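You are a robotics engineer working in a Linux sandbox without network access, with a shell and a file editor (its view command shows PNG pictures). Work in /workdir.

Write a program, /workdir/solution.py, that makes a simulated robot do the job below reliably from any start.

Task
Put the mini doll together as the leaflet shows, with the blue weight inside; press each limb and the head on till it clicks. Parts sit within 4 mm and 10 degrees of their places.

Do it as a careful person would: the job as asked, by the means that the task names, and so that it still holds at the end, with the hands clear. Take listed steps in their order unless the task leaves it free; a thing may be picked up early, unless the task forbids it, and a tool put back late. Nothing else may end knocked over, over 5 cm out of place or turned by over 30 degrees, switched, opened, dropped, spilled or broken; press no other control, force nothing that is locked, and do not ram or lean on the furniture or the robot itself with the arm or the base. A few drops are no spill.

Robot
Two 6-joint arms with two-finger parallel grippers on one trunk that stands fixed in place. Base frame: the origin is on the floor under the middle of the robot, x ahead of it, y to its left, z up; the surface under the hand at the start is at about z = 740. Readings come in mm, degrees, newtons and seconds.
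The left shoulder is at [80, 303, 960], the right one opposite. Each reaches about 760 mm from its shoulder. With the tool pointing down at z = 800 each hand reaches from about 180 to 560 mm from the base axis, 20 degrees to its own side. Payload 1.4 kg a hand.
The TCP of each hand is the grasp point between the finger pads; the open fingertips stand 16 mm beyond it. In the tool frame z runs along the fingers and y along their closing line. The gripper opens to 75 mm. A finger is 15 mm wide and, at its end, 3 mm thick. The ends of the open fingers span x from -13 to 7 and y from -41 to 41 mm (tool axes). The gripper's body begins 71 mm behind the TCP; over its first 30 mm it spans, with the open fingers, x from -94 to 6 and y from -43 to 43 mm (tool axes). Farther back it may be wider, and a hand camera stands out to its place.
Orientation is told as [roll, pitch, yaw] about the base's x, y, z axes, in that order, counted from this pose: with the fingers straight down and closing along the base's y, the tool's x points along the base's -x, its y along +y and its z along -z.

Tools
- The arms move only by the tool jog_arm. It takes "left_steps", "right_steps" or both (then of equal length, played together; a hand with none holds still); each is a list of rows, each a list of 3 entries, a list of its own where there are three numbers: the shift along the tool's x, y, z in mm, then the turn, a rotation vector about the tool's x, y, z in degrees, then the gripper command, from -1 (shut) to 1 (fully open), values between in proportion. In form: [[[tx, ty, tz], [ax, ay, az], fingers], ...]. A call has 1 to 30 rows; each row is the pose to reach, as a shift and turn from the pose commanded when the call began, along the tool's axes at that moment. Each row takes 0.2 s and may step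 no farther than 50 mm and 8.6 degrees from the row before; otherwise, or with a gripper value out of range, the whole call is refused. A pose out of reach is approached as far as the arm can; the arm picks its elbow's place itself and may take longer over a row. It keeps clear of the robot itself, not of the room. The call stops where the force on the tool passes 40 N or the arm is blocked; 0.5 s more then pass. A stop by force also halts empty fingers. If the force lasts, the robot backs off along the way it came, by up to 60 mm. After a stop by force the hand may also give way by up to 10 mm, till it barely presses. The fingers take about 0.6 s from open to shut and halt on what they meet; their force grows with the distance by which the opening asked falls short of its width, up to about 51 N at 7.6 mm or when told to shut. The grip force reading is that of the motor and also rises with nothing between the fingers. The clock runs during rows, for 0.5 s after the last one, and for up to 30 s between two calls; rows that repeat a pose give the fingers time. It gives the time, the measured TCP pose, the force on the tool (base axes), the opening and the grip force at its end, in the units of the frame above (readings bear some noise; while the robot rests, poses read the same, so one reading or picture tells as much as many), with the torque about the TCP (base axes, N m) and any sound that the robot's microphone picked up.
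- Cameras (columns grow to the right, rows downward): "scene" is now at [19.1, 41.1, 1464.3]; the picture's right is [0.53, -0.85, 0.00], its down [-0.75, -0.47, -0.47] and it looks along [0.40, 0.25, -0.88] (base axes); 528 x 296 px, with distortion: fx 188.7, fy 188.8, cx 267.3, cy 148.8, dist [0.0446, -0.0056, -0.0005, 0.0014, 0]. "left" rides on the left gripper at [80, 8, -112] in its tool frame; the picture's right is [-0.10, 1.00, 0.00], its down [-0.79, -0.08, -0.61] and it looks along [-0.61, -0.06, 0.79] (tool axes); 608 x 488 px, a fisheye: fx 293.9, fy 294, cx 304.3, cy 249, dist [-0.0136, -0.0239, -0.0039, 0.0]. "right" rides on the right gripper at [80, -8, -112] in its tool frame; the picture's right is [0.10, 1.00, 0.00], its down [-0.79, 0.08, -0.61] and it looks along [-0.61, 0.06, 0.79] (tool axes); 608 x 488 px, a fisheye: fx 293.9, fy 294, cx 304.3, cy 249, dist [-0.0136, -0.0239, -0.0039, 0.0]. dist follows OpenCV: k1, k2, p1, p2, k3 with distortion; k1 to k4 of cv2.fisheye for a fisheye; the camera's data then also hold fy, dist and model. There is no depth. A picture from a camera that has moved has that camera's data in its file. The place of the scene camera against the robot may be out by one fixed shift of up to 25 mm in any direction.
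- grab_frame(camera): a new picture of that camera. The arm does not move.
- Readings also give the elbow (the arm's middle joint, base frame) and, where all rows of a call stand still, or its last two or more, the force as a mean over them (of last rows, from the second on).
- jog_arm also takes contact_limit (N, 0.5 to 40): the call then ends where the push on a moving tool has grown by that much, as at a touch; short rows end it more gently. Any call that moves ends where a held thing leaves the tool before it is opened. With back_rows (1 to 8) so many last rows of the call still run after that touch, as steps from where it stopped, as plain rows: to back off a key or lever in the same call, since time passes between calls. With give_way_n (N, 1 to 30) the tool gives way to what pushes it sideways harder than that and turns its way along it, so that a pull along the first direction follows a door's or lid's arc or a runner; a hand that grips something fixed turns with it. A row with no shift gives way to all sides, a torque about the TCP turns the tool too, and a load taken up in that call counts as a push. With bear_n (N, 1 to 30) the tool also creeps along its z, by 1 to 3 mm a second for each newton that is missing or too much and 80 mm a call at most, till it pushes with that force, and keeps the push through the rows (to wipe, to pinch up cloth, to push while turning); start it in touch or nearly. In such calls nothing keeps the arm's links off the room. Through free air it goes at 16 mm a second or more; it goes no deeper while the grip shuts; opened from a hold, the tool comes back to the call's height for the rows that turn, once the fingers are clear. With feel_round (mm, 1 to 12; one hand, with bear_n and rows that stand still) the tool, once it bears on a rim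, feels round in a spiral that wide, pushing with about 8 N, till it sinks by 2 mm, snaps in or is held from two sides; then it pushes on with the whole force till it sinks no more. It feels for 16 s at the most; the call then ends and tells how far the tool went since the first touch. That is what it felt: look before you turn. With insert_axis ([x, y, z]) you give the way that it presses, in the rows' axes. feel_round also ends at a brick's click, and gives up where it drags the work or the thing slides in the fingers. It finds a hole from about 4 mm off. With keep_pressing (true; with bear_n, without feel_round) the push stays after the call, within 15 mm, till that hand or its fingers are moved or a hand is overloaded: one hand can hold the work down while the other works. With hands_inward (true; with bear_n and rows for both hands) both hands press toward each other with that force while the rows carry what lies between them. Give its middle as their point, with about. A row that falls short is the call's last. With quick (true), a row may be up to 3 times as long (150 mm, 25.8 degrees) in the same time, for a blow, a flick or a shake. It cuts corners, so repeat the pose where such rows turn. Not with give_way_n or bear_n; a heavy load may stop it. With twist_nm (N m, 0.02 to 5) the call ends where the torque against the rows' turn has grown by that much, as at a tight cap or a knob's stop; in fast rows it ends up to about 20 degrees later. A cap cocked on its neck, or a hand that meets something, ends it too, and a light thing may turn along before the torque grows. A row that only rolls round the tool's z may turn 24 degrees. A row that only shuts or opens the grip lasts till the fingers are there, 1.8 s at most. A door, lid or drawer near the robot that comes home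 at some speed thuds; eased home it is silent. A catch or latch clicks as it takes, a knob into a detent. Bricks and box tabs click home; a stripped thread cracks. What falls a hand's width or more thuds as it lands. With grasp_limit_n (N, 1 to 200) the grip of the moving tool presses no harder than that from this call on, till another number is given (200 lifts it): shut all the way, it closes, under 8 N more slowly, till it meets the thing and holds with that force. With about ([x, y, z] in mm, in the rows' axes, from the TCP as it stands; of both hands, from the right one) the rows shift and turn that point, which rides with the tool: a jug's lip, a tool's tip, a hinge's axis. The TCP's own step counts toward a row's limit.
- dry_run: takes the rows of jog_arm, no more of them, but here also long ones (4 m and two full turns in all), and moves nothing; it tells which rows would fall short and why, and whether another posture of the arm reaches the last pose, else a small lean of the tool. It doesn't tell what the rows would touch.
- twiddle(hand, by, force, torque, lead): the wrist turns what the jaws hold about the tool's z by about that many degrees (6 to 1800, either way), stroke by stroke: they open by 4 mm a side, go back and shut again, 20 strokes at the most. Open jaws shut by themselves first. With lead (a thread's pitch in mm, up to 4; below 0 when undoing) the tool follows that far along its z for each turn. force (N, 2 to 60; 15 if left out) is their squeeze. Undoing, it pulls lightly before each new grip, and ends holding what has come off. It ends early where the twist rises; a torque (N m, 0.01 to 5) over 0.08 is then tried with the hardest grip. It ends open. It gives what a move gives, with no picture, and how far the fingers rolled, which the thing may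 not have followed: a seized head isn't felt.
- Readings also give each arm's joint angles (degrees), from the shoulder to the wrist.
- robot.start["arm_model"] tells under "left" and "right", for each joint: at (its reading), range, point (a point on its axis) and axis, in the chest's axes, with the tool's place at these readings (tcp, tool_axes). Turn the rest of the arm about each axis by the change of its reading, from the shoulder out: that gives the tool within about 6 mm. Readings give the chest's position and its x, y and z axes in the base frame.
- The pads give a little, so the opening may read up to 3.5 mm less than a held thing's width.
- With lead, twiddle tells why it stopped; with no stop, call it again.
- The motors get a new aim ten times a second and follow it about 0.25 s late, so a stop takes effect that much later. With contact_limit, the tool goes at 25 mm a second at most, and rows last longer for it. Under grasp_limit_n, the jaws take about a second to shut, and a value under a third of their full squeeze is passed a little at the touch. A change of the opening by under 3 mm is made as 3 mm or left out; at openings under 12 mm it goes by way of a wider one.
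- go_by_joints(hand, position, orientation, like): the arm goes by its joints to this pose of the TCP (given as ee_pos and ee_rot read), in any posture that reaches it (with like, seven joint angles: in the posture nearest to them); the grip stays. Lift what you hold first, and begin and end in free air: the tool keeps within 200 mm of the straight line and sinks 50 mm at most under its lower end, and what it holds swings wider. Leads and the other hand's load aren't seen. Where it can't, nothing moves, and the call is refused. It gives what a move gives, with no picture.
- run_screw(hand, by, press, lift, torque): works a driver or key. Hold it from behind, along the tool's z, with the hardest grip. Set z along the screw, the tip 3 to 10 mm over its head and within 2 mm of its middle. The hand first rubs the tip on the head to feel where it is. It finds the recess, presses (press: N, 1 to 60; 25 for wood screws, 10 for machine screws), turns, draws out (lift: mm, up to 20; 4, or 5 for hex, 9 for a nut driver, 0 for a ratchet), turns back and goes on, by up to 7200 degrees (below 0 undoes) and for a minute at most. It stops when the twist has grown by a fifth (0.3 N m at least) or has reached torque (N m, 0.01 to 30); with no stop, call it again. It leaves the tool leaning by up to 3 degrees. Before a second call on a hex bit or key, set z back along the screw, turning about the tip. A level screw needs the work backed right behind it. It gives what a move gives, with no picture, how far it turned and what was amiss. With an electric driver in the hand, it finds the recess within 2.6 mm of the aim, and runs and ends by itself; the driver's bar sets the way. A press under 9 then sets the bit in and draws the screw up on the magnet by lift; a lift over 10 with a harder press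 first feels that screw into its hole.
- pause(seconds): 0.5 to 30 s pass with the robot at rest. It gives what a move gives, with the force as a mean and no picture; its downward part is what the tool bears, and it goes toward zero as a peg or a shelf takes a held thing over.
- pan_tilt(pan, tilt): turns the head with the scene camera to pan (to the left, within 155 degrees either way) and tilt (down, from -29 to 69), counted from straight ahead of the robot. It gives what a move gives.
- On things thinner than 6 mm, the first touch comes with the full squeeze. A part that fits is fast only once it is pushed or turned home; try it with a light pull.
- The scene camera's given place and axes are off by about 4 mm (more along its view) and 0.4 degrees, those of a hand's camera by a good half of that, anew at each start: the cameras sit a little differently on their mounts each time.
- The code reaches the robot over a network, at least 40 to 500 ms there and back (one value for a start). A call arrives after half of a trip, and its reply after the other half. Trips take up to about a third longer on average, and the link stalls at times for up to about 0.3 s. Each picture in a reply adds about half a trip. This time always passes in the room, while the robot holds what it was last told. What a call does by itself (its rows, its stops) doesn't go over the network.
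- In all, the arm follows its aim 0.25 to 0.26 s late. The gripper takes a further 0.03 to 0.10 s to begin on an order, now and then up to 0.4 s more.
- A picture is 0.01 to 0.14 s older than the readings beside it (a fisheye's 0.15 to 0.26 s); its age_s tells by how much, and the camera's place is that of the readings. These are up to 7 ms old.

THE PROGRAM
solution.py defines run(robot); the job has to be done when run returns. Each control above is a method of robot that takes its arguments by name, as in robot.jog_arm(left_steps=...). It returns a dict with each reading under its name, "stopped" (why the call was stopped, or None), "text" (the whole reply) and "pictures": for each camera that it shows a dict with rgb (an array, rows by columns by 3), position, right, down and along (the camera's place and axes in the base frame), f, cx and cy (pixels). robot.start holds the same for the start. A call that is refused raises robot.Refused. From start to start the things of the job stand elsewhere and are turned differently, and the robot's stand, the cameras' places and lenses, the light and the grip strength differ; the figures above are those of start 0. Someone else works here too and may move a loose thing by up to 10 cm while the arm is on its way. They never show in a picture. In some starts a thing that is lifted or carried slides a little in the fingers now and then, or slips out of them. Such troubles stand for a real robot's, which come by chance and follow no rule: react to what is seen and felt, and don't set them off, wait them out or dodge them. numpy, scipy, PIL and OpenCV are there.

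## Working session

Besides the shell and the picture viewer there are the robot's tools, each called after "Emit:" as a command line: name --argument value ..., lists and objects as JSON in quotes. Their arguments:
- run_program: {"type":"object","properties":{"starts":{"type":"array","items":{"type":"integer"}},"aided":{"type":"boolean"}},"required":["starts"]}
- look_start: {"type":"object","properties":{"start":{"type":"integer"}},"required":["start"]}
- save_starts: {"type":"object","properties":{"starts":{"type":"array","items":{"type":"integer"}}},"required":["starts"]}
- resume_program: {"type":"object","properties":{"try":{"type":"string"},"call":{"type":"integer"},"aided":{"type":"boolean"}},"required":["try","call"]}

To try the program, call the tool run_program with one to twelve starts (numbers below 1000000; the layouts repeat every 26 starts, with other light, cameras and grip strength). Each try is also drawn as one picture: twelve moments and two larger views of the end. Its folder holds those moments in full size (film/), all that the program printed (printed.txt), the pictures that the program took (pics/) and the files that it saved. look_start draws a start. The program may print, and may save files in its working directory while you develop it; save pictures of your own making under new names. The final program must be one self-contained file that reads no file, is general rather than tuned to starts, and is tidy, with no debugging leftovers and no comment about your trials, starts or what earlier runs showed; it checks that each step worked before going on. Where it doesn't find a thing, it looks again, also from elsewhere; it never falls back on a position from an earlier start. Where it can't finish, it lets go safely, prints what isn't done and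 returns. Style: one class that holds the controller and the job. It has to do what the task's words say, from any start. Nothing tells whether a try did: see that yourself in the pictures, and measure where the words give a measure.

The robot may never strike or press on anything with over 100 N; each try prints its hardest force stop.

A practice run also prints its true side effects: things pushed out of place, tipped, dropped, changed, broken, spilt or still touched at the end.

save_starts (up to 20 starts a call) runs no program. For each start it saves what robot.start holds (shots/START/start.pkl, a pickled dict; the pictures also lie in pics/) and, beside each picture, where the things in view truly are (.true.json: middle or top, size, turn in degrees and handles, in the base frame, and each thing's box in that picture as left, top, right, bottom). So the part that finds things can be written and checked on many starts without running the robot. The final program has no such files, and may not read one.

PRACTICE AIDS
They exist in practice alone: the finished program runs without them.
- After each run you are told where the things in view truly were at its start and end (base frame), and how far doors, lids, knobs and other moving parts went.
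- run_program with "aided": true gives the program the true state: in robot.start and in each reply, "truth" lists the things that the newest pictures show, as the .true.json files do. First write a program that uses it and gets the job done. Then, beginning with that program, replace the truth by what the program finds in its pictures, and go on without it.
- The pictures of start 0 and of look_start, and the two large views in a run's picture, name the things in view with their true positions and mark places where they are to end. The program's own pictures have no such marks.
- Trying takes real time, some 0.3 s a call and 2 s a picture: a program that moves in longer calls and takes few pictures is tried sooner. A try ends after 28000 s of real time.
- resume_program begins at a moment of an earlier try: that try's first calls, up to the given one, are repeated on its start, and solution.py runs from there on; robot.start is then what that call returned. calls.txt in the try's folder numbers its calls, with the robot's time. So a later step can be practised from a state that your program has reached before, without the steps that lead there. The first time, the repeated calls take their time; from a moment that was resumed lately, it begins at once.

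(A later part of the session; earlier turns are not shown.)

```bash
cd /workdir; cat src/m_plan.py
```

```text
    # --------------------------------------------------------------- planning

    def loose(self):
        return [part for part in self.known() if part.parent not in self.parts and part is not self.torso]

    def carried(self):
        return next((part for part in self.parts if part.parent in self.hands), None)

    def move_cost(self, part):
        """Moving a part costs the more, the more often that was tried for the job at hand."""
        return MOVE_COST.get(part.kind, 1.0) + 0.3 * len(self.family(part)[2:]) + 1.2 * part.moves

    def bother(self, blocked):
        """What it costs to clear these parts away."""
        return blocked @ [self.move_cost(self.root(part)) for part in self.parts]

    def gone_by(self, job):
        """The parts that no longer lie about when the job is done."""
        earlier = {other.kind for other in self.jobs if other.rank < job.rank}
        return [part for part in self.loose() if part.kind in earlier or part.kind == job.kind != "leg"]

    def rate_sites(self, sites):
        """For poses of the doll: what the remaining jobs cost there, and the tool poses that they need."""
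        doll = self.family(self.torso)
        total, in_way = np.zeros(len(sites)), np.zeros((len(sites), len(self.parts)), bool)
        legs, lanes, rows, due = [], [], np.arange(len(sites)), 5
        for job in self.jobs:
            absent, ways = doll + self.gone_by(job), []
            for hand in self.hands:
                roles = [(hand, lane_of(job, job.samples), HOLDS[job.kind][0])]
                if job.holds is not None:
                    roles.append((self.other(hand), job.holds[None, [17, 18, 22]], OPEN))
                way = Record(cost=0, blocked=False, tools=[])
                for worker, tools, opening in roles:
                    tools = sites[:, None, None] @ tools
                    cost, blocked = self.assess(worker, tools, opening, absent=absent, margin=8)
                    cost, blocked = cost.max(1), blocked.any(1)
                    k = (cost + self.bother(blocked)).argmin(1)
                    way.cost, way.blocked = way.cost + cost[rows, k], way.blocked | blocked[rows, k]
                    way.tools.append(tools[rows, 0, k])
                ways.append(way)
            first = np.less(*(way.cost + self.bother(way.blocked) for way in ways))[:, None]
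            cost = np.where(first[:, 0], ways[0].cost, ways[1].cost)
            blocked = np.where(first, ways[0].blocked, ways[1].blocked)
            lanes += [np.where(first[..., None], *tools) for tools in zip(*(way.tools for way in ways))]
            total += np.minimum(cost, 2.5)
            if job.rank == max(1, self.jobs[0].rank):
                due = np.minimum(due, cost)
            if job.kind == "leg":
                legs.append(blocked[:, 3:5].sum(1))
                blocked[:, 3:5] = False
            in_way |= blocked
        if len(legs) == 2:
            total += MOVE_COST["leg"] * (np.minimum(*legs) > 1)
        return total + due + self.bother(in_way), np.stack(lanes, 1)

    def stations(self, part, poses, keep_free=None):
        """Cost of having the part lie at these poses; infinite off the bare table, or too near other things."""
        balls = moved_balls(poses, self.whole_model(part).balls)
        others = [moved_balls(self.where(p), p.model.balls) for p in self.known() if p not in self.family(part)]
        gap = ball_gaps(balls * (1, 1, 0, 1), np.vstack(others + [(0, 0, 0, 0)]) * (1, 1, 0, 1)).min(1)
        edge = (on_map(self.room.edge, balls) - balls[..., 3]).min(1)
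        cost = 0.4 * np.clip(1 - gap / 50, 0, 1) + 0.4 * np.clip(1 - edge / 60, 0, 1)
        cost[(gap < 18) | (edge < 22)] = np.inf
        if keep_free is not None:
            k = np.flatnonzero(cost < np.inf)
            cost[k[ball_gaps(balls[k] * (1, 1, -1, 1), keep_free * (1, 1, -1, 1), True).min(1) < 16]] += 3
        return cost

    def picks(self, part):
        """The ways to take the part where it lies: for each hand and grasp the cost and what is in the way."""
        if part.parent in self.hands:
            return Record(tools=inverse(part.pose)[None], firm=np.array([part.firm]),
                          cost=np.array([[0 if hand is part.parent else np.inf] for hand in self.hands]),
                          blocked=np.zeros((2, 1, len(self.parts)), bool))
        pose = self.where(part)
        grasps = grasps_of(part.kind, part.model, pose)
        rated = [self.assess(hand, pose @ grasps.tools, HOLDS[part.kind][0], self.family(part)) for hand in self.hands]
        cost, grasps.blocked = (np.array(x) for x in zip(*rated))
        grasps.cost = cost + grasps.cost
        return grasps

    def uses(self, job, part, grasps):
        """The ways to bring the part to its seat by these grasps: for each hand and grasp, cost, seat and hindrances."""
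        doll, site = self.family(self.torso), self.where(self.torso)
        tools = shift(job.out * (RELEASE if part is self.weight else 0)) @ job.seats @ grasps.tools[:, None]
        liking = 0.5 * ((tilt_of(tools) - job.tilts[1]) / 24) ** 2 + 0.5 * tools[..., 2, 1] ** 2
        fit = grasps.firm[:, None] & (tilt_of(tools) > job.tilts[0])
        absent = [part] + self.gone_by(job)
        result = Record(cost=[], blocked=[], seat=[])
        for hand in self.hands:
            cost, blocked = np.full(fit.shape, np.inf), np.zeros(fit.shape + (len(self.parts),), bool)
            rated = self.assess(hand, site @ lane_of(job, tools[fit]), HOLDS[job.kind][0], doll, absent, 6)
            cost[fit], blocked[fit] = rated[0].max(0) + liking[fit], rated[1].any(0)
            if job.holds is not None:
                holding, in_way = self.assess(self.other(hand), site @ job.holds, OPEN, doll, absent, 6)
                k = (holding + self.bother(in_way)).argmin()
                cost, blocked = cost + holding[k], blocked | in_way[k]
            rows, seat = np.arange(len(cost)), (cost + self.bother(blocked)).argmin(1)
            for column, values in zip(vars(result).values(), (cost[rows, seat], blocked[rows, seat], seat)):
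                column.append(values)
        return Record(**{name: np.array(column) for name, column in vars(result).items()})

    def best_grasps(self, cost, count):
        """Hands and indices of the cheapest grasps, shuffled a little for variety."""
        order = np.argsort(cost + 0.5 * self.random.random(cost.shape), None)[:count]
        return [(self.hands[h], k) for h, k in zip(*np.unravel_index(order, cost.shape)) if cost[h, k] < np.inf]

    def reachable(self, part, poses, grasps, cost, count):
        """For poses of the part: the least cost of one of these grasps there, and its number among those given back."""
        choices = self.best_grasps(cost, count)
        table = np.full((len(poses), max(len(choices), 1)), np.inf)
        for column, (hand, k) in enumerate(choices):
            there, blocked = self.assess(hand, poses @ grasps[k], HOLDS[part.kind][0], absent=self.family(part))
            table[:, column] = cost[hand.index, k] + there + (100 if part.parent else 2) * self.bother(blocked)
        return table.min(1), table.argmin(1), choices

    def move(self, part, poses, cost, worth=np.inf):
        """Moves the part to the best of these poses that one grasp allows, or first clears the way for that.

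        Does nothing, and tells so, where that would cost more than it is worth.
        """
        grasps = self.picks(part)
        order = np.argsort(cost)[:900]
        poses, cost = poses[order][cost[order] < np.inf], cost[order][cost[order] < np.inf]
        landings, awkward = landings_of(part.kind, self.whole_model(part).hull, grasps.tools, self.where(part))
        awkward = awkward + grasps.cost + 2 * self.bother(grasps.blocked)
        carry, column, choices = self.reachable(part, poses, landings, awkward, 70)
        total = cost + carry + norm(poses[:, :3, 3] - self.where(part)[:3, 3]) / 1500
        if not (total < worth).any():
            return False
        hand, k = choices[column[total.argmin()]]
        station = poses[total.argmin()] @ landings[k] @ inverse(grasps.tools[k])
        lanes = np.array([self.where(part), station]) @ grasps.tools[k]
        in_way = self.assess(hand, lanes, HOLDS[part.kind][0], absent=self.family(part))[1].any(0)
        if in_way.any() and not part.parent:
            balls = moved_balls(lanes, hand_balls(OPEN)).reshape(-1, 4)
            self.clear_away(self.parts[in_way.argmax()], np.vstack([balls, moved_balls(station, part.model.balls)]))
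        else:
            part.firm, part.moves = grasps.firm[k], part.moves + 1
            self.pick(hand, part, grasps.tools[k])
            self.put_down(hand, part, station)
        return True

    def places(self, part, count):
        """Poses at which the part could lie in its usual way within reach, drawn by chance."""
        cells = MAP[(self.room.edge > 30) & (MAP[..., 0] < 680) & (np.abs(MAP[..., 1]) < 480)]
        cells = cells[self.random.integers(len(cells), size=count)] + self.random.uniform(-5, 5, (count, 3)) * (1, 1, 0)
        return shift(cells) @ turn(2, self.random.uniform(0, 360, count)) @ REST[part.kind]

    def restage(self, part, keep_free=None, weight=1.0):
        """Lays the part where it can be taken as its job needs, or at least nearer to that."""
        poses = self.places(part, 2500)
        cost = self.stations(part, poses, keep_free)
        poses, cost = poses[cost < np.inf], cost[cost < np.inf]
        grasps = grasps_of(part.kind, part.model, raised(REST[part.kind], TABLE))
        uses = np.min([self.uses(job, part, grasps).cost for job in self.jobs if job.kind == part.kind], 0)
        later = self.reachable(part, poses, grasps.tools, uses - min(uses.min(), 9), 8)[0]
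        middling = norm(poses[:, :2, 3] - (420, 0)) / 200
        if not self.move(part, poses, cost + np.minimum(weight * later, weight * 2 + middling + part.moves)):
            raise Setback("no way to move the %s" % part.kind)

    def clear_away(self, part, keep_free):
        """Moves a part out of these balls, and out of the way of the jobs to come."""
        self.depth += 1
        part = self.root(part)
        if self.depth > 4:
            raise Setback("the %s is in the way" % part.kind)
        if part is self.torso:
            return self.place_doll(np.inf, keep_free)
        site = self.where(self.torso) if self.site is None else self.site
        lanes = moved_balls(self.rate_sites(site[None])[1][0], hand_balls(OPEN)[::2]).reshape(-1, 4)
        self.restage(part, np.vstack([keep_free, lanes, moved_balls(site, self.footprint())]), 0.5)

    def footprint(self):
        """Balls of the whole doll in the torso's frame."""
        return np.vstack([self.whole_model(self.torso).balls]
                         + [moved_balls(job.seats[0], self.models[job.kind].balls) for job in self.jobs])

    def rate_doll(self, sites):
        feet = moved_balls(sites, self.footprint())
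        edge = (on_map(self.room.edge, feet) - feet[..., 3]).min(1)
        crowd = self.gaps(feet, self.family(self.torso) + [self.weight])[1] < 6
        return self.rate_sites(sites)[0] + np.clip((15 - edge) / 10, 0, 5) + 0.5 * crowd.sum(1)

    def place_doll(self, worth, keep_free=None):
        """Moves the doll to where the remaining jobs cost least, if that is less than it is worth."""
        sites = self.places(self.torso, 7000)
        sites = sites[joint_margin(backward("left", tool_pose(sites[:, :3, 3] + 100 * UP, 50, -20))) > 0]
        sites = sites[joint_margin(backward("right", tool_pose(sites[:, :3, 3] + 100 * UP, 50, 20))) > 0]
        cost = self.stations(self.torso, sites, keep_free)
        sites, cost = sites[cost < np.inf][:1500], cost[cost < np.inf][:1500]
        cost += self.rate_doll(sites)
        self.site = sites[cost.argmin()]
        by_stages = cost.min() + self.move_cost(self.torso) + 0.1 * cost + 0.5
        moved = self.move(self.torso, sites, np.minimum(cost, by_stages), worth)
        self.site = None
        if not moved and worth == np.inf:
            raise Setback("no way to move the doll")
        return moved

    def options(self, part, direct):
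        """The best way to do each job that is due with this part, as it lies or after laying it elsewhere."""
        grasps = self.picks(part) if direct else grasps_of(part.kind, part.model, raised(REST[part.kind], TABLE))
        for job in self.jobs:
            if job.rank == self.jobs[0].rank and job.kind == part.kind:
                uses = self.uses(job, part, grasps)
                blocked = uses.blocked | (grasps.blocked if direct else False)
                cost = uses.cost + self.bother(blocked) + (grasps.cost if direct else self.move_cost(part) + 0.7)
                cost += 0.2 * self.setbacks * self.random.random(cost.shape)
                h, k = np.unravel_index(cost.argmin(), cost.shape)
                yield Record(cost=cost[h, k], job=job, part=part, hand=self.hands[h], direct=direct,
                             grasp=grasps.tools[k], seat=job.seats[uses.seat[h, k]], blocked=blocked[h, k])

    def prepare(self):
        """The next job with its part, hand, grasp and seat; or None after a move that makes one easier."""
        self.depth, load, site = 0, self.carried(), self.where(self.torso)
        self.refresh_map()
        upright = site[2, 2] > 0.95 and load is not self.torso
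        due = {job.kind for job in self.jobs if job.rank == self.jobs[0].rank}
        plans = [plan for part in self.loose() if part.kind in due and upright and load in (None, part)
                 for direct in (True, False) for plan in self.options(part, direct)]
        best = min(plans, key=lambda plan: plan.cost, default=Record(cost=np.inf))
        ready = best.cost < np.inf and best.direct and not best.blocked.any()
        if load not in (None, self.torso) and not (ready and self.setbacks < 3):
            self.restage(load)
        elif best.cost == np.inf:
            self.place_doll(np.inf)
        elif not load and (best.cost > 3 or not self.done) and self.place_doll(
                self.rate_doll(site[None])[0] + max(best.cost - 4, 0) - self.move_cost(self.torso)):
            pass
        elif best.blocked.any():
            lanes = np.array([site @ best.seat] + [self.where(best.part)] * best.direct) @ best.grasp
            self.clear_away(self.parts[best.blocked.argmax()], moved_balls(lanes, hand_balls(OPEN)).reshape(-1, 4))
        elif not best.direct:
            self.restage(best.part)
        else:
            return best
        return None
```

```bash
cd /workdir; cat src/n_skills.py src/o_run.py src/x_dev.py
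```

```text
    # --------------------------------------------------------------- handling

    def find_in_place(self, hand, part):
        """Looks at a part that is about to be touched, which must not have gone far."""
        before = self.where(part)
        if not self.look(hand, part) and not self.look(hand, part, any_way=True):
            if part.pose is not None:
                self.forget(part)
            raise Setback("the %s is not where it was" % part.kind)
        change = twist_of(inverse(before) @ self.where(part))
        if norm(change[:3]) > 40 or norm(change[3:]) > 25:
            raise Setback("the %s has moved" % part.kind)

    def grip(self, hand, part, grasp):
        """Comes down on a part, looking on the way, and shuts the fingers on it."""
        hand.asked = HOLDS[part.kind][0]
        self.travel(hand, raised(self.where(part) @ grasp, HOVER))
        for heights, step in (((HOVER, 40), 12), ((40, 14), 8), ((14, 0), 4)):
            self.find_in_place(hand, part)
            goal = self.where(part) @ grasp
            if not self.fits(hand, goal, hand.asked, self.family(part)):
                raise Setback("no room to take the %s" % part.kind)
            self.check(hand, self.slide(hand, *raised(goal, np.array(heights)), step=step))
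        self.look(hand, part)
        self.settle(hand, self.where(part) @ grasp, 1.0, tries=6)
        self.check(hand, self.set_grip(hand, 0))
        if hand.opening < 3:
            raise Setback("the fingers missed the %s" % part.kind)
        self.put_in_fingers(hand, part)

    def inspect(self, hand, part):
        """Finds how a part sits in the fingers, in which it may have slid; tells whether it shows."""
        for mm, degrees in ((1, 3), (4, 12), (7, 30)):
            self.loosen(part, mm, degrees)
            if self.look(hand, part):
                return True
            self.check(hand, True)
        return False

    def pick(self, hand, part, grasp):
        self.park(self.other(hand))
        if part.parent is hand:
            return
        self.grip(hand, part, grasp)
        self.hand_over(part, hand)
        self.inspect(hand, part)
        self.check(hand, self.slide(hand, raised(self.where(hand), 30), step=8))

    def release(self, hand, part):
        """Opens the fingers round a part, which settles as they do, and looks at it."""
        self.set_grip(hand, HOLDS[part.kind][0])
        self.slacken(hand, 1)
        self.loosen(self.root(part), 1, 2)
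        self.look(hand, part)

    def withdraw(self, hand, back=0):
        """Backs off by so much and rises clear."""
        clear, hand.way_out = self.where(hand) @ shift(0, 0, -back), None
        self.slide(hand, clear, raised(clear, HOVER - back), step=8)

    def put_down(self, hand, part, station):
        """Sets the held part down till it bears on the table."""
        def goal(height):
            return raised(station @ inverse(part.pose), height)

        self.travel(hand, goal(HOVER))
        for height, step in ((30, 12), (7, 6)):
            self.inspect(hand, part)
            if not self.fits(hand, goal(0), hand.opening, self.family(part)):
                raise Setback("no room to set the %s down" % part.kind)
            self.check(hand, self.slide(hand, goal(height), step=step))
        self.settle(hand, goal(6), 1.0, tries=6)
        self.check(hand, self.slide(hand, goal(-6), step=3, learn=False))
        self.play([(hand, np.array([hand.q + hand.bias] * 3))])
        self.hand_over(part, None)
        self.loosen(part, 1.5, 4)
        self.put_on_table(part)
        self.release(hand, part)
        self.withdraw(hand)
        self.loosen(part, 1, 2)
        self.find_in_place(hand, part)

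    # ------------------------------------------------------------- assembling

    def aimed(self, plan, gap, aside=0):
        """Tool pose at which the held part is so far out of its seat."""
        return self.where(self.torso) @ shift(plan.job.out * gap + aside) @ plan.seat @ inverse(plan.part.pose)

    def offset(self, plan):
        """How far the part is out of its seat and how far aside, in the torso's frame, and by how much it is turned."""
        pose = inverse(self.where(self.torso)) @ self.where(plan.part)
        away, turned = pose[:3, 3] - plan.seat[:3, 3], norm(twist_of(inverse(plan.seat) @ pose)[3:])
        return away @ plan.job.out, away - plan.job.out * (away @ plan.job.out), turned

    def watch(self, plan, touched=0.0):
        """The cameras look at the part and the doll, which may have given way where they were touched."""
        for doubt in (touched, touched + 1.5, touched + 4):
            self.loosen(plan.part, 0.1 + doubt, 0.3 + 2.5 * doubt)
            self.loosen(self.torso, 0.1 + doubt, 0.3 + 2 * doubt)
            seen = {}
            for hand in plan.watchers:
                self.slacken(hand, 0.15 + min(touched, 0.5))
                self.look(hand, self.torso, plan.part)
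                seen[hand] = {part for part in self.parts if part.fit and part.fit.good}
            self.check(plan.hand, True)
            together = plan.holder or plan.part is self.soother
            if (set.union(*seen.values()) if together else seen[plan.watchers[0]]) >= {self.torso, plan.part}:
                return
        raise Setback("lost sight of the %s or of the doll" % plan.part.kind)

    def observe(self, plan):
        """The other hand lends its camera, from the side."""
        helper, job = self.other(plan.hand), plan.job
        lane = [self.where(plan.hand), self.aimed(plan, job.entry), raised(self.aimed(plan, 0), HOVER)]
        lane = self.body(plan.hand, np.array(lane), plan.hand.opening)
        points = apply(self.where(self.torso), plan.seat[:3, 3] + np.outer(job.entry + np.array([0, -20, 50]), job.out))
        sight = points[0] - (self.aimed(plan, job.entry) @ plan.hand.mount)[:3, 3]
        tool = self.viewpoint(helper, points, 160, 70 if job.out[2] else 55, lane.reshape(-1, 4), sight)[1]
        if tool is not None:
            self.travel(helper, tool)
            plan.watchers.insert(0, helper)

    def hold(self, plan):
        """The other hand takes the torso and holds it down."""
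        helper, site, job = self.other(plan.hand), self.where(self.torso), plan.job
        cost, blocked = self.assess(helper, site @ job.holds, OPEN, self.family(self.torso), [plan.part])
        apart = ball_gaps(self.body(helper, site @ job.holds, OPEN),
                          self.body(plan.hand, self.aimed(plan, 0), plan.hand.opening)).min(1)
        cost += self.bother(blocked) * 10 + 2 * np.clip(1 - apart / 30, 0, 2) ** 2 + 25 * job.holds[:, 1, 1] ** 2
        if cost.min() > 10:
            raise Setback("no room to hold the torso")
        self.grip(helper, self.torso, shift(job.out) @ job.holds[cost.argmin()])
        plan.holder, plan.watchers = helper, [helper, plan.hand]
        self.put_on_table(self.torso)
        self.watch(plan, 0.7)

    def engage(self, plan):
        """Strokes towards the seat, each aimed by how the last one missed, till the part has entered."""
        hand, entry, aim = plan.hand, plan.job.entry, np.zeros(3)
        magnet = plan.part is self.soother
        for attempt in range(12):
            self.check(hand, self.slide(hand, self.aimed(plan, entry + 12, aim), step=4))
            self.check(hand, self.slide(hand, self.aimed(plan, entry + 3, aim), step=1.5, learn=False))
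            self.watch(plan)
            gap, aside, _ = self.offset(plan)
            if norm(aside) < (2 if magnet else 0.8) + 0.15 * attempt and not self.clicked:
                depth = 2 + 0.3 * attempt if magnet else 6
                self.check(hand, self.slide(hand, self.aimed(plan, entry - depth, aim), step=1.2, learn=False))
                if not self.clicked:
                    self.watch(plan, 0.5)
                    gap, aside, _ = self.offset(plan)
            if self.clicked or (gap < entry - 2.5 and not magnet):
                return
            aim -= 0.6 * aside
        raise Setback("the %s won't enter" % plan.part.kind)

    def pulse(self, plan, force, lean):
        """One push on the part, with the holder pushing back. Leaning keeps the hands' bodies apart."""
        site = self.where(self.torso)
        push, point = -force * site[:3, :3] @ plan.job.out, apply(site, plan.seat[:3, 3])
        leads = [(plan.hand, self.strain(plan.hand, push, point))]
        if plan.holder:
            leads.append((plan.holder, self.strain(plan.holder, -0.7 * push, point)
                          + self.strain(plan.holder, -0.4 * force * UP, site[:3, 3])))
        shares, plans = np.r_[np.linspace(0, 1, 8), 1, 1, np.linspace(1, 0, 7)], []
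        for hand, lead in leads:
            tools = forward(hand.name, backward(hand.name, hand.command) + lead * shares[:, None])
            plans.append((hand, backward(hand.name, tools @ turn(1, -lean * shares))))
        return self.play(plans)

    def press(self, plan):
        """Pushes harder and harder till the part clicks, and enters it anew where it has come askew."""
        force, lean = 8, 0
        for _ in range(12):
            gap, aside, turned = self.offset(plan)
            if not self.clicked and (gap > plan.job.entry - 2 or norm(aside) > 2 or turned > 4):
                self.check(plan.hand, self.slide(plan.hand, self.aimed(plan, gap, aside), step=1.5, learn=False))
                self.engage(plan)
            done = self.clicked or self.pulse(plan, force, lean)
            if self.clicked:
                return
            force, lean = (min(force + 3, 28), lean) if done else (force, min(lean + 6, 18))
            self.watch(plan, 0.7)
        raise Setback("the %s doesn't click" % plan.part.kind)

    def seated(self, plan):
        """Whether the picture just taken, or one from elsewhere, shows the part at its place."""
        for slope in (None, 50, 25, 65, 40):
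            if slope:
                self.loosen(self.torso, 1, 2)
                self.visit(apply(self.where(plan.part), plan.part.model.middle)[None], 170, slope, self.torso, plan.part)
            if self.torso.pose is None:
                return False
            if plan.part.fit and plan.part.fit.good:
                gap, aside, turned = self.offset(plan)
                if np.hypot(gap, norm(aside)) < 4 and turned < 10:
                    return True
        return False

    def assemble(self, plan):
        """Takes the part, brings it to its seat, makes it fast and lets go."""
        hand, part, job = plan.hand, plan.part, plan.job
        plan.holder, plan.watchers, part.firm = None, [hand], True
        self.pick(hand, part, plan.grasp)
        self.travel(hand, raised(self.aimed(plan, job.entry + RUN_UP), 50 - 35 * job.out[2]))
        shows = self.inspect(hand, part)
        self.find_in_place(hand, self.torso)
        lane = np.array([self.aimed(plan, gap) for gap in (RELEASE * (part is self.weight), job.entry + RUN_UP)])
        if not (shows and self.fits(hand, lane, hand.opening, [part]) and tilt_of(lane[0]) > job.tilts[0] - 6):
            part.firm = False
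            raise Setback("the %s has slid in the fingers" % part.kind)
        self.check(hand, self.slide(hand, raised(self.aimed(plan, job.entry + RUN_UP), 12 - 12 * job.out[2]), step=8))
        self.observe(plan)
        self.watch(plan, 2)
        hand.way_out, self.clicked = self.where(self.torso)[:3, :3] @ job.out * (job.entry + 20), False
        self.engage(plan)
        if part is self.weight:
            self.slide(hand, self.aimed(plan, RELEASE), step=4, learn=False)
        elif not self.clicked:
            if job.holds is not None:
                self.hold(plan)
            self.press(plan)
        self.assume(part, self.torso, plan.seat, 1, 3)
        self.release(hand, part)
        seen = part.fit.good
        self.withdraw(hand, 25 if part is self.soother else 0)
        self.look(hand, self.torso, part)
        if plan.holder:
            self.park(hand)
            self.release(plan.holder, self.torso)
            self.withdraw(plan.holder)
        if not (seen or self.seated(plan)):
            self.forget(part)
            raise Setback("the %s is not at its place" % part.kind)
        self.jobs.remove(job)
        self.done.append(plan)
        for other in self.parts:
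            other.moves = 0

    # ---------------------------------------------------------- the whole job

    def recover(self):
        """After a setback: draws a part back from its seat, lets go of whatever is not carried, and rises."""
        self.note(self.robot.pause(seconds=1))
        for hand in sorted(self.hands, key=lambda h: not self.held(h)):
            if self.held(hand) and hand.opening < 3:
                self.forget(self.held(hand))
            if hand.asked == 0 and not self.held(hand):
                self.play([(hand, np.linspace(backward(hand.name, hand.command), hand.q, 5))])
                self.set_grip(hand, hand.wide)
            if hand.way_out is not None:
                self.slide(hand, shift(hand.way_out) @ self.where(hand), step=4)
            if self.where(hand)[2, 3] < TABLE + 2 * HOVER:
                self.withdraw(hand)
            hand.way_out = None
        if self.torso.pose is not None and not self.torso.parent:
            self.loosen(self.torso, 2, 4)

    def review(self):
        """Looks whether all that shows on the doll is still at its place; what isn't is to be done again."""
        for plan in self.done[::-1]:
            hidden = plan.part is self.weight and self.head.parent is self.torso
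            if not (hidden or self.seated(plan)):
                if self.torso.pose is None:
                    return
                self.done.remove(plan)
                self.jobs = sorted(self.jobs + [plan.job], key=lambda job: job.rank)
                self.forget(plan.part)
        self.shaken = False

    def step(self):
        """Does the next thing that is to be done."""
        if not self.shots:
            self.survey()
        elif self.missing():
            if not self.search(*self.missing()):
                self.setbacks += 4
                raise Setback("not found: " + ", ".join(part.kind for part in self.missing()))
        elif self.shaken and self.where(self.torso)[2, 2] > 0.95 and not self.carried():
            self.review()
        else:
            plan = self.prepare()
            if plan:
                self.assemble(plan)
                self.setbacks, self.shaken = 0, not self.jobs

    def finish(self):
        """Sets down what is still held and takes both hands clear."""
        for _ in range(3):
            try:
                if self.carried():
                    self.restage(self.carried())
                for hand in sorted(self.hands, key=lambda h: -self.where(h)[2, 3]):
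                    self.park(hand)
                return
            except (Setback, self.robot.Refused):
                self.recover()

    def run(self):
        for _ in range(120):
            if self.setbacks > 14 or not (self.jobs or self.shaken):
                break
            try:
                self.step()
            except (Setback, self.robot.Refused) as setback:
                print("Setback:", setback)
                self.setbacks += 1
                self.recover()
        self.finish()
        print("Not fitted: " + ", ".join(job.kind for job in self.jobs) if self.jobs else "The doll is put together.")


def run(robot):
    DollMaker(robot).run()


import pickle, time, os, sys, types
sys.modules['rec'] = types.ModuleType('rec'); sys.modules['rec'].Record = Record; Record.__module__ = 'rec'
np.set_printoptions(precision=2, suppress=True, linewidth=190)


def true_pose(t):
    c = np.array(t['centre'], float); n = t['name'].split()[-1]
    if n in ('torso', 'head'):
        return n, shift(c[0], c[1], TABLE) @ turn(2, t['yaw'] - 90) @ shift(-2.2 * (n == 'head'), 0, 0)
    if n == 'leg':
        return n, shift(c[0], c[1], TABLE) @ turn(2, t['yaw'] + 173.3) @ shift(-40, 0, 0) @ REST[n]
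    if n == 'arm':
        n, s = ('left arm', 1) if t['tilt'] == 94 else ('right arm', -1)
        return n, shift(c[0], c[1], TABLE) @ turn(2, t['yaw'] + 90 * s) @ shift(-22.5, 20 * s, 0) @ REST[n]
    return n, shift(c[0], c[1], TABLE)


class Counting:
    def __init__(s, robot):
        s.r = robot; s.start = robot.start; s.Refused = robot.Refused; s.n = 0; s.last = robot.start; s.truth = robot.start.get('truth')
    def __getattr__(s, k):
        def f(**kw):
            s.n += 1; s.last = getattr(s.r, k)(**kw)
            if s.last.get('truth'): s.truth = s.last['truth']
            if s.last.get('stopped'): print('#%d STOPPED' % s.n, s.last['stopped'])
            extra = [l for l in s.last['text'].split('\n') if not l.startswith(('left', 'right', 'clock', 'chest', 'head pan', 'stops so far', 'stopped in'))]
            extra += [l for l in s.last['text'].split('\n') if 'reach' in l]
            if extra and k != 'grab_frame': print('#%d' % s.n, k, extra)
            return s.last
        return f


class Trial(DollMaker):
    quiet = True
    def __init__(s, robot):
        os.makedirs('dbg', exist_ok=True)
        if 'BLOB' in globals():
            s.robot = Counting(robot); s.models = build_models(); s.load(BLOB)
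        else: super().__init__(Counting(robot))
    def say(s, *a): print('#%d' % s.robot.n, *a)
    def state(s, full):
        return pickle.dumps({k: v for k, v in s.__dict__.items() if k not in ('robot', 'models', 'view', 'shots', 'plan') and (full or k != 'room')}, 4)
    def dump(s, name):
        for p in s.parts: p.model = None
        views = [h.__dict__.pop('view', None) for h in s.hands]
        open('dbg/%s.pkl' % name, 'wb').write(pickle.dumps((s.robot.n, s.state(not name.isdigit()))))
        for p in s.parts: p.model = s.models[p.kind]
        for h, v in zip(s.hands, views): h.view = v
    def load(s, blob):
        s.robot.n, st = pickle.loads(blob); s.__dict__.update(pickle.loads(st)); s.shots = [None]; s.clicked = False; s.__dict__.setdefault('shaken', False)
        for j in s.jobs:
            for k in list_jobs():
                if k.kind == j.kind and norm(k.seats[0, :3, 3] - j.seats[0, :3, 3]) < 12: j.__dict__.update(k.__dict__)
        for h in s.hands: h.view = Record(focal=np.array([294., 294]), centre=np.array([304., 246]), lens=[0, -.0039, -.0239, -.0136, 1], green=np.zeros((488, 608)))
        for p in s.parts: p.model = s.models[p.kind]
    def snapshot(s, hand):
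        v = super().snapshot(hand); s.dump('%04d' % s.robot.n)
        pickle.dump(dict(s.robot.last['pictures'][hand.name], rgb=cv2.imencode('.png', v.rgb)[1], hand=hand.name), open('dbg/%04d.pic' % s.robot.n, 'wb'))
        return v
    def draw(s, view):
        k = 2; im = cv2.resize((255 * (view.rgb / 255.) ** .7).astype(np.uint8), None, fx=k, fy=k, interpolation=cv2.INTER_CUBIC)
        for p in s.known():
            l = outline(view, p.model, s.expectation(view, p).pose, s.surroundings(view, p))
            if len(l.point) < 3: continue
            find_edges(view, l, 3)
            for uv, q, o in zip(project(view, l.point), l.sure, l.offset):
                cv2.circle(im, tuple(np.round(uv * k + .5).astype(int).tolist()), 1, (80, 80, 255) if q < .3 else (0, 255, 0) if abs(o) < 1 else (255, 0, 0), -1)
        cv2.imwrite('dbg/%04d_%s.jpg' % (s.robot.n, view.hand.name), im[..., ::-1])
    def look(s, hand, *wanted, **kw):
        r = super().look(hand, *wanted, **kw); s.draw(hand.view)
        s.say('look', hand.name, r, ' '.join('%s%s:%.2f/%d/%d' % ('' if p.fit.good else '!', p.kind.replace(' ', '')[:5], p.fit.match, p.fit.shown, p.fit.oddness) for p in s.known() if p.fit and p.fit.shown > 15))
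        return r
    def settle(s, hand, goal, within=0.6, point=(0, 0, 0), *a, **kw):
        n = s.robot.n; r = super().settle(hand, goal, within, point, *a, **kw)
        if not s.quiet or not r: s.say('settle', hand.name, r, s.robot.n - n, twist_about(apply(s.where(hand), point), goal @ inverse(s.where(hand))), 'bias', hand.bias, 'band', hand.band)
        return r
    def follow(s, hand, path, learn=True, extra=0.):
        q0, c0 = hand.q.copy(), backward(hand.name, hand.command); r = super().follow(hand, path, learn, extra)
        with open('dbg/follow.txt', 'a') as f: print(s.robot.n, hand.index, int(learn), len(path), *np.r_[q0, c0, path[-1], backward(hand.name, hand.command), hand.q].round(3), file=f)
        return r
    def from_truth(s, things):
        for t in things:
            k, P = true_pose(t)
            for p in s.parts:
                if p.kind == k and (p.pose is None or norm(p.pose[:3, 3] - P[:3, 3]) < 20):
                    if p.pose is None: s.assume(p, None, P, 2, 3); s.put_on_table(p)
                    break
    def refresh_map(s):
        if s.shots[0] is not None: super().refresh_map()
    def pick(s, hand, part, grasp):
        s.say('PICK', hand.name, part.kind, 'at', twist_of(s.where(part)), 'tilt %.0f' % tilt_of(s.where(part) @ grasp)); super().pick(hand, part, grasp)
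        s.say('picked', hand.opening, twist_of(grasp @ part.pose))
    def put_down(s, hand, part, station):
        s.say('PUT', twist_of(station)); super().put_down(hand, part, station); s.say('put', twist_of(inverse(station) @ s.where(part)))
    def watch(s, plan, touched=0.):
        a = twist_of(inverse(s.where(s.torso) @ plan.seat) @ s.where(plan.part)); super().watch(plan, touched)
        s.say('read', a[:3], 'seen', twist_of(inverse(s.where(s.torso) @ plan.seat) @ s.where(plan.part)), 'F', plan.hand.force)
    def prepare(s):
        s.dump('P%04d' % s.robot.n); return super().prepare()
    def hold(s, plan):
        s.plan = plan; s.dump('hold%04d' % s.robot.n); s.say('HOLD'); super().hold(plan)
    def pulse(s, plan, *a):
        r = super().pulse(plan, *a); s.say('pulse', plan.job.kind, a, r, 'SNAP' * s.clicked); return r
    def press(s, plan):
        s.plan = plan; s.dump('press%04d' % s.robot.n); super().press(plan)
    def assemble(s, plan):
        s.say('JOB', plan.job.kind); super().assemble(plan); s.say('done', plan.job.kind, twist_of(inverse(plan.seat) @ plan.part.pose))
    def recover(s):
        import traceback; s.say('RECOVER', [(f.name, f.lineno) for f in traceback.extract_tb(sys.exc_info()[2])][2:]); super().recover()
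    def forget(s, part):
        s.say('FORGET', part.kind); super().forget(part)
    def accept(s, view, part, fit, anew):
        super().accept(view, part, fit, anew)
        if anew: s.say('FOUND', part.kind, twist_of(s.where(part)).round(), 'merit %.2f' % fit.merit)


def run(robot):
    Trial(robot).run()
```

```bash
cd /workdir/dev; cat q.sh p.sh ed.py; ls ../runs | tail -12; ./p.sh 040_start16 120 185 | cut -c1-220
```

```text
#!/bin/sh
# q.sh RUN: the main events of every start of a run
for d in /workdir/runs/$1*; do echo "== $d"; sed '/^Traceback/,$d' $d/printed.txt | grep -v -e ' look ' -e ' read ' -e ' settle ' -e 'heard: snap' -e ' picked ' -e ' put ' -e ' PUT ' -e ' HOLD' -e ' JOB '| sed 's/  */ /g; s/\.[0-9]*//g' | cut -c1-150 | tr '\n' ';' | sed 's/ at \[[^]]*\]//g'; echo; done
#!/bin/sh
# p.sh RUN [all]: the printed log without traceback, and without successful looks unless asked
f=$(ls -d /workdir/runs/$1* | head -1)/printed.txt
if [ -z "$2" ]; then sed '/^Traceback/,$d' $f | grep -v 'look [a-z]* True' | cut -c1-190; else sed '/^Traceback/,$d' $f | sed -n "/^#$2 /,/^#$3 /p" | cut -c1-170; fi
def sub(f,a,b,c=1):
    f='/workdir/src/'+f; s=open(f).read(); assert s.count(a)>=1,(f,a); assert c==0 or s.count(a)==c,(f,a,s.count(a)); open(f,'w').write(s.replace(a,b))
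def cut(f,a,b,new):
    """replace from the start of a up to (not including) b"""
    f='/workdir/src/'+f; s=open(f).read(); i=s.index(a); j=s.index(b,i+1) if b else len(s); open(f,'w').write(s[:i]+new+s[j:])
036_start8
037_start24
038_start24
039_start0
040_start0
040_start1
040_start16
040_start24
040_start4
040_start8
041_start0
042_start0
```

```bash
cd /workdir/dev; cat off.py show.py ov.py | head -120; grep -n "reach\|STOPPED" ../runs/040_start4/printed.txt | head -20 | cut -c1-420
```

```text
"""offline access to logged states and pictures"""
import sys,glob,pickle,cv2,numpy as np,os
src=''.join(open(f).read() for f in sorted(glob.glob('/workdir/src/[a-w]_*.py')))+open('/workdir/src/x_dev.py').read()
exec(compile(src,'all','exec'),globals())
_M=None
def blank():
    global _M
    s=Trial.__new__(Trial); s.robot=Record(n=0)
    if _M is None: _M=build_models()
    s.models=_M; return s
def rundir(run): return sorted(glob.glob('/workdir/runs/%s*'%run))[0]
def state(run,name):
    s=blank(); f=glob.glob(rundir(run)+'/**/%s.pkl'%(name if isinstance(name,str) else '%04d'%name),recursive=True)[0]
    s.load(open(f,'rb').read()); return s
def pic(run,n):
    p=pickle.load(open(glob.glob(rundir(run)+'/**/%04d.pic'%n,recursive=True)[0],'rb')); p['rgb']=cv2.imdecode(p['rgb'],1); return p
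def both(run,n):
    s=state(run,n); p=pic(run,n); h=s.hands[p['hand']=='right']; v=make_view(p,h.table); v.hand=h; return s,v
def overlay(s,v,fits,k=3,reach=3):
    im=cv2.resize((255*(v.rgb/255.)**.7).astype(np.uint8),None,fx=k,fy=k,interpolation=cv2.INTER_CUBIC); pts=[]
    for p,pose in fits:
        l=outline(v,p.model,pose,s.surroundings(v,p))
        if len(l.point)<3: continue
        find_edges(v,l,reach); uvs=project(v,l.point); pts.append(uvs)
        for uv,q,o in zip(uvs,l.sure,l.offset):
            cv2.circle(im,tuple(np.round(uv*k+(k-1)/2).astype(int).tolist()),1,(80,80,255) if q<.3 else (0,255,0) if abs(o)<1 else (255,0,0),-1)
    if not pts: return cv2.resize(im,(600,600))[...,::-1].copy()
    pts=np.vstack(pts); c=(pts.min(0)+pts.max(0))/2; r=max((pts.max(0)-pts.min(0)).max()/2+12,30)
    return cv2.resize(cv2.getRectSubPix(im,(int(2*r*k),)*2,tuple((c*k).tolist())),(600,600),interpolation=cv2.INTER_AREA)[...,::-1].copy()
def sheet(ims,names=None,n=3,f='/workdir/tmp/a.png'):
    for im,t in zip(ims,names or []): cv2.putText(im,t,(5,20),0,.6,(0,255,255),2)
    while len(ims)%n: ims.append(ims[0]*0)
    cv2.imwrite(f,np.vstack([np.hstack(ims[i:i+n]) for i in range(0,len(ims),n)]))
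LAY=pickle.load(open('/workdir/tmp/layouts.pkl','rb'))
def truth(n): return [true_pose(t) for t in LAY[n%26] if 'shirt' not in t['name'] and 'leaf' not in t['name']]
def reading(name,q,opening=75.):
    tool=forward(name,q); r=tool@DOWN
    return {name+'_ee_pos':tool[:3,3],name+'_ee_rot':np.array([np.arctan2(r[2,1],r[2,2]),-np.arcsin(r[2,0]),np.arctan2(r[1,0],r[0,0])])/RAD,name+'_grip_width':opening,name+'_contact_force':[0,0,0]}
def survey_replies(n):
    d='/workdir/runs/%s_start%d'%('025' if n<12 else '026' if n<24 else '027',n); out=[]
    for f in sorted(glob.glob(d+'/dbg/*.pic')):
        st=pickle.loads(pickle.loads(open(f[:-4]+'.pkl','rb').read())[1]); p=pickle.load(open(f,'rb')); p['rgb']=cv2.imdecode(p['rgb'],1)
        r={'pictures':{p['hand']:p},'hand':p['hand'],'name':f[-8:-4],'mounts':[h.mount for h in st['hands']]}
        for h in st['hands']: r.update(reading(h.name,h.q,h.opening))
        out.append(r)
    return out
def maker(first,cls=None):
    """a DollMaker that starts at these readings"""
    blank(); globals()['build_models']=lambda:_M
    start=dict(first,pictures={})
    for name,m in zip(SIDE,first['mounts']):
        c=shift(first[name+'_ee_pos'])@turn(2,first[name+'_ee_rot'][2])@turn(1,first[name+'_ee_rot'][1])@turn(0,first[name+'_ee_rot'][0])@DOWN@m
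        start['pictures'][name]=dict(position=c[:3,3],along=c[:3,2],down=c[:3,1])
    return (cls or DollMaker)(Record(start=start))
import sys,glob,cv2,numpy as np
run=sorted(glob.glob('/workdir/runs/%s*'%sys.argv[1]))[0];ims=[];z=None
for a in sys.argv[2:]:
    if a.startswith('z'): z=[int(x) for x in a[1:].split(',')];continue
    f=sorted(glob.glob(run+'/**/%04d_*.jpg'%int(a),recursive=True))
    if not f: print('no',a);continue
    im=cv2.imread(f[0])
    im=im[z[1]*2-z[2]*2:z[1]*2+z[2]*2,z[0]*2-z[2]*2:z[0]*2+z[2]*2] if z else im[:,120:1096]
    im=cv2.resize(im,(600,600),interpolation=cv2.INTER_AREA);cv2.putText(im,f[0].split('/')[-1][:-4],(5,20),0,.7,(0,255,255),2);ims.append(im)
n=2 if len(ims) in(2,4) else min(3,len(ims))
while len(ims)%n: ims.append(ims[0]*0)
cv2.imwrite('/workdir/tmp/a.png',np.vstack([np.hstack(ims[i:i+n]) for i in range(0,len(ims),n)]))
# ov.py RUN KIND n... : overlay zoomed on a part
from off import *
run,kind=sys.argv[1:3]; ims=[];names=[]
R=float(os.environ.get('R',45))
for a in sys.argv[3:]:
    if '_' in a: run=a; continue
    n=int(a)
    s,v=both(run,n); p=[p for p in s.parts if p.kind.replace(' ','')==kind or str(p.index)==kind][0]
    if p.pose is None: print(n,'unknown'); continue
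    for q in s.parts: q.fit=None
    s.track(v,[p],12)
    if p.pose is None: print(n,'forgotten'); continue
    e=s.expectation(v,p); c=project(v,e.middle); k=600/(2*R)
    M=np.array([[k,0,300-k*c[0]],[0,k,300-k*c[1]]])
    im=cv2.warpAffine((255*(v.rgb/255.)**.7).astype(np.uint8),M,(600,600),flags=cv2.INTER_CUBIC)
    for q in s.known():
        pose=q.fit.pose if q.fit else s.expectation(v,q).pose
        l=outline(v,q.model,pose,s.surroundings(v,q))
        if len(l.point)<3: continue
        find_edges(v,l,3)
        for uv,sure,o in zip(project(v,l.point),l.sure,l.offset):
            cv2.circle(im,tuple(np.round(M@[*uv,1]).astype(int).tolist()),2,(80,80,255) if sure<.3 else (0,255,0) if abs(o)<1 else (255,0,0),-1)
    ims.append(im[...,::-1].copy()); names.append('%d %s %.2f/%d d%d'%(n,v.hand.name,p.fit.match,p.fit.shown,norm(e.middle)))
sheet(ims,names,n=min(3,len(ims)))
312:#485 STOPPED stopped in row 8 (left hand): the held thing left the tool; the commanded pose is now the measured one
317:#491 jog_arm ['left hand out of reach, approached as far as the arm can: row 2 (row 2: joint 4 at its end (1 is at the shoulder); short by 28.0 mm and 1.0 degrees)']
320:#494 jog_arm ['left hand out of reach, approached as far as the arm can: row 1 (row 1: joint 4 at its end (1 is at the shoulder); short by 19.0 mm and 0.0 degrees)']
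323:#497 jog_arm ['left hand out of reach, approached as far as the arm can: row 1 (row 1: joint 4 at its end (1 is at the shoulder); short by 19.0 mm and 1.0 degrees)']
326:#500 jog_arm ['left hand out of reach, approached as far as the arm can: row 1 (row 1: joint 4 at its end (1 is at the shoulder); short by 20.0 mm and 0.0 degrees)']
329:#503 jog_arm ['left hand out of reach, approached as far as the arm can: row 1 (row 1: joint 4 at its end (1 is at the shoulder); short by 16.0 mm and 0.0 degrees)']
332:#506 jog_arm ['left hand out of reach, approached as far as the arm can: row 1 (row 1: joint 4 at its end (1 is at the shoulder); short by 19.0 mm and 0.0 degrees)']
```

```bash
cd /workdir/dev; grep -n "" ../runs/040_start16/printed.txt | sed -n '55,135p' | cut -c1-200
```

```text
55:#97 look left True torso:0.69/494/0 head:0.96/55/0 weigh:0.75/127/0 leg:0.80/121/0 lefta:0.90/189/0 right:0.90/195/0
56:#97 read [-2.24 -0.31 59.66] seen [-1.14 -0.58 60.35 -0.3   1.24 -0.68] F [-3.4  2.1 -2. ]
57:#100 look left True torso:0.70/627/0 head:0.98/175/0 weigh:0.95/72/0 leg:0.85/104/0 lefta:0.92/164/0 right:0.90/216/0 sooth:0.97/28/0
58:#102 look left True torso:0.64/436/0 head:0.97/153/0 weigh:0.96/56/0 leg:0.92/187/0 lefta:0.92/173/0 right:0.92/177/0 sooth:0.96/29/0
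59:#102 done weight [ 0.32  0.29 -0.34  0.62 -0.41 -0.01]
60:#102 JOB leg
61:#102 PICK right leg at [495.29 -42.69 753.69   0.97   0.91 174.67] tilt 48
62:#105 look right True torso:0.85/585/1 head:0.99/277/0 weigh:0.94/49/0 leg:0.99/237/0 lefta:0.94/155/0 sooth:0.93/35/0
63:#107 look right True torso:0.86/616/1 head:0.98/302/0 weigh:0.96/48/0 leg:0.98/215/0 lefta:0.96/106/0 sooth:0.94/41/0
64:#109 look right True torso:0.82/533/5 head:0.97/253/0 !weigh:0.97/22/0 leg:0.98/201/0 lefta:0.99/59/0 sooth:0.91/40/0
65:#111 look right True torso:0.79/496/1 head:0.91/207/0 leg:0.92/217/0 lefta:0.97/26/0 sooth:0.85/40/0
66:#114 look right True torso:0.79/517/13 head:0.95/277/2 leg:0.91/168/0 sooth:0.88/40/0
67:#115 picked 25.1 [ 1.57  0.41 -0.88  0.02 -0.85 -0.48]
68:#117 look right True torso:0.79/284/1 head:0.98/207/0 weigh:0.94/40/0 leg:0.94/191/1 leg:0.86/74/0 lefta:0.88/161/0 right:0.98/69/0 sooth:0.90/32/0
69:#118 look right True torso:0.77/287/0 head:0.99/207/0 weigh:0.95/40/0 leg:0.96/191/0 leg:0.82/79/0 lefta:0.86/161/0 right:0.98/69/0 sooth:0.92/32/0
70:#121 look left True torso:0.79/515/0 weigh:0.93/49/0 leg:0.88/179/0 lefta:0.86/178/0 right:0.88/247/1
71:#122 look right False !torso:0.88/21/0 head:0.95/209/0 leg:0.99/197/0 leg:0.95/108/0 lefta:0.84/153/0 right:0.94/44/0 sooth:0.74/32/0
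72:#122 read [31.48  0.82 11.52] seen [32.32  0.68 11.93 -0.01 -0.17 -0.02] F [0.4 0.1 2.1]
73:#125 look left True torso:0.78/517/0 weigh:0.94/49/0 leg:0.74/147/0 lefta:0.85/179/0 right:0.89/248/1
74:#126 look right False head:0.94/219/0 leg:0.98/211/0 leg:0.90/131/0 lefta:0.84/160/0 right:0.96/42/0 sooth:0.75/33/0
75:#126 read [10.23 -0.99  0.46] seen [10.31 -0.9   0.32 -0.04  0.01 -0.14] F [-1.8 -2.2  0.8]
76:#129 look left True torso:0.78/518/0 weigh:0.94/49/0 leg:0.75/146/0 lefta:0.87/179/0 right:0.88/248/0
77:#130 look right False head:0.92/219/0 leg:0.98/210/0 leg:0.93/121/0 lefta:0.84/157/0 right:0.95/33/0 sooth:0.77/33/0
78:#130 read [10.36  0.16 -0.67] seen [10.19 -0.07 -0.45  0.04 -0.19  0.12] F [-1.1 -2.   0.3]
79:#132 look left True torso:0.79/472/0 weigh:0.93/49/0 leg:0.73/123/1 lefta:0.86/179/0 right:0.88/246/3
80:#133 look right False head:0.93/220/0 leg:0.98/214/0 leg:0.91/128/0 lefta:0.83/168/0 right:0.95/47/0 sooth:0.73/32/0
81:#133 read [ 0.9  -0.71 -0.51] seen [ 2.67  0.03 -0.43  0.24 -0.1   0.02] F [-2.6 -2.6  1. ]
82:#133 HOLD
83:#135 look left True torso:0.85/438/5 head:0.95/181/0 weigh:0.97/60/0 leg:0.61/94/0 lefta:0.83/234/0 sooth:0.81/32/0
84:#137 look left True torso:0.72/574/4 head:0.85/158/0 weigh:0.90/60/0 leg:0.59/100/0 lefta:0.84/238/1 sooth:0.82/31/0
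85:#139 look left False !torso:0.54/576/0 head:0.80/105/0 weigh:0.87/45/2 !leg:0.54/120/0 lefta:0.79/248/0 sooth:0.67/31/0
86:#140 look left False !torso:0.54/576/0 head:0.84/106/0 weigh:0.78/50/0 leg:0.56/121/0 lefta:0.78/246/0 sooth:0.69/31/0
87:#140 FORGET torso
88:Setback: the torso is not where it was
89:#140 RECOVER [('assemble', 2214), ('assemble', 2012), ('hold', 2208), ('hold', 1923), ('grip', 1810), ('find_in_place', 1800)]
90:#148 look left True leg:1.02/87/0 lefta:0.90/185/0 right:0.92/180/0
91:#150 look left True leg:0.97/216/0 right:0.95/162/0
92:#153 FOUND torso [470.  68. 740.   0.   0. 163.] merit 0.77
93:#153 look left True torso:0.79/449/0 weigh:0.98/69/0 leg:0.96/187/0 lefta:0.92/204/2 right:0.86/180/0 sooth:0.77/55/1
94:#153 JOB leg
95:#153 PICK right leg at [ 333.42 -402.77  992.8    56.64   -7.88  150.54] tilt 8
96:#155 picked 25.1 [ 0. -0.  0.  0.  0.  0.]
97:#157 look right True torso:0.76/300/2 head:0.99/206/0 weigh:0.97/40/0 leg:0.95/187/1 leg:0.77/65/0 lefta:0.89/157/0 right:0.98/64/0 sooth:0.88/32/0
98:#158 look right True torso:0.74/294/0 head:0.99/205/0 weigh:0.97/40/0 leg:0.97/188/0 leg:0.80/51/0 lefta:0.88/157/0 right:0.98/64/0 sooth:0.88/32/0
99:#161 look left True torso:0.76/452/0 head:0.94/84/0 weigh:0.92/45/0 leg:0.94/184/0 lefta:0.83/172/0 right:0.84/200/0
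100:#162 look right False !torso:0.89/16/0 head:0.95/211/0 leg:0.99/193/0 leg:0.90/119/0 lefta:0.85/153/0 sooth:0.76/32/0
101:#162 read [31.6  -0.11 10.69] seen [33.96 -2.26 10.88  0.26  0.2   0.42] F [-1.5  0.2  1.1]
102:#165 look left True torso:0.72/461/0 head:0.98/83/0 weigh:0.93/45/0 leg:0.78/171/1 lefta:0.86/173/0 right:0.80/200/0
103:#166 look right False head:0.95/233/0 leg:0.98/205/0 leg:0.93/121/0 lefta:0.83/164/0 !right:0.96/19/0 sooth:0.76/33/0
104:#166 read [10.38 -0.67  0.66] seen [ 9.9  -0.2   0.97 -0.11 -0.15  0.27] F [-2.  -2.6  1.5]
105:#169 look left True torso:0.72/453/0 head:0.94/84/0 weigh:0.95/45/0 leg:0.74/166/1 lefta:0.87/173/0 right:0.83/201/0
106:#170 look right False !torso:0.80/24/0 head:0.91/233/0 leg:0.98/205/0 leg:0.91/134/0 lefta:0.83/163/0 !right:0.92/20/0 sooth:0.78/33/0
107:#170 read [ 9.66 -0.11 -0.28] seen [ 9.2  -0.02  0.23 -0.07 -0.1   0.17] F [-2.  -1.7  1.4]
108:#172 look left True torso:0.75/429/0 head:0.98/84/0 weigh:0.90/45/0 leg:0.70/148/0 lefta:0.88/173/0 right:0.84/201/0
109:#173 look right False head:0.93/233/0 leg:0.98/208/0 leg:0.92/122/0 lefta:0.83/167/0 right:0.94/27/0 sooth:0.77/34/0
110:#173 read [ 1.51  0.31 -0.17] seen [ 2.29  0.04 -0.23 -0.07 -0.18 -0.43] F [-2.4 -3.1  0.6]
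111:#173 HOLD
112:#175 look left True torso:0.85/390/2 head:0.93/139/0 weigh:0.96/60/0 leg:0.64/94/0 lefta:0.85/227/1 sooth:0.83/32/0
113:#177 look left True torso:0.71/563/1 head:0.85/111/0 weigh:0.94/61/0 leg:0.65/104/0 lefta:0.85/232/0 sooth:0.86/31/0
114:#179 look left False !torso:0.54/582/0 head:0.90/89/0 weigh:0.89/44/0 leg:0.62/119/0 lefta:0.81/241/0 sooth:0.70/31/0
115:#180 look left False !torso:0.52/579/0 head:0.88/90/0 weigh:0.88/44/0 leg:0.64/120/0 lefta:0.77/242/0 sooth:0.65/31/0
116:#180 FORGET torso
117:Setback: the torso is not where it was
118:#180 RECOVER [('assemble', 2214), ('assemble', 2012), ('hold', 2208), ('hold', 1923), ('grip', 1810), ('find_in_place', 1800)]
119:#188 look left True leg:1.01/85/0 lefta:0.84/183/0 right:0.93/180/0
120:#191 look left True head:0.98/186/1 lefta:0.89/182/0 sooth:0.89/41/0
121:#193 FOUND torso [471.  68. 740.   0.   0. 164.] merit 0.76
122:#193 look left True torso:0.77/456/0 weigh:0.97/70/0 leg:0.96/181/1 lefta:0.93/198/4 right:0.86/164/0 sooth:0.85/55/0
123:#193 JOB leg
124:#193 PICK right leg at [ 334.48 -403.55  992.12   55.78   -8.08  150.93] tilt 8
125:#195 picked 25.1 [0. 0. 0. 0. 0. 0.]
126:#197 look right True torso:0.77/299/1 head:0.99/208/0 weigh:0.97/41/0 leg:0.95/186/1 leg:0.90/51/0 lefta:0.89/156/0 right:0.98/63/0 sooth:0.92/34/0
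127:#198 look right True torso:0.76/303/0 head:0.99/206/0 weigh:0.98/41/0 leg:0.96/187/0 leg:0.87/51/0 lefta:0.88/156/0 right:0.98/62/0 sooth:0.92/34/0
128:#201 look left True torso:0.76/493/0 weigh:1.06/40/0 leg:0.85/193/0 lefta:0.85/174/0 right:0.83/245/0
129:#202 look right False head:0.96/212/0 leg:0.98/192/0 leg:0.91/124/0 lefta:0.86/154/0 sooth:0.74/34/0
130:#202 read [32.56  3.54  8.19] seen [31.69  3.92  8.71  0.83 -0.82 -0.02] F [-1.1 -1.4  1.6]
131:#205 look left True torso:0.76/495/0 weigh:1.03/42/0 leg:0.75/163/0 lefta:0.85/174/0 right:0.83/246/1
132:#206 look right False !torso:0.83/24/0 head:0.94/231/0 leg:0.98/204/0 leg:0.82/128/0 lefta:0.84/165/0 !right:0.93/17/0 sooth:0.78/33/0
133:#206 read [ 9.55 -0.77  0.28] seen [ 9.85 -0.72  0.19 -0.21 -0.04 -0.41] F [-1.7 -2.3  2. ]
134:#208 look left True torso:0.78/453/0 weigh:1.04/42/0 leg:0.69/141/0 lefta:0.87/173/0 right:0.84/246/1
135:#209 look right False !torso:0.68/32/0 head:0.94/236/0 leg:0.98/206/0 leg:0.86/119/0 lefta:0.85/169/0 !right:0.91/19/0 sooth:0.72/34/0
```

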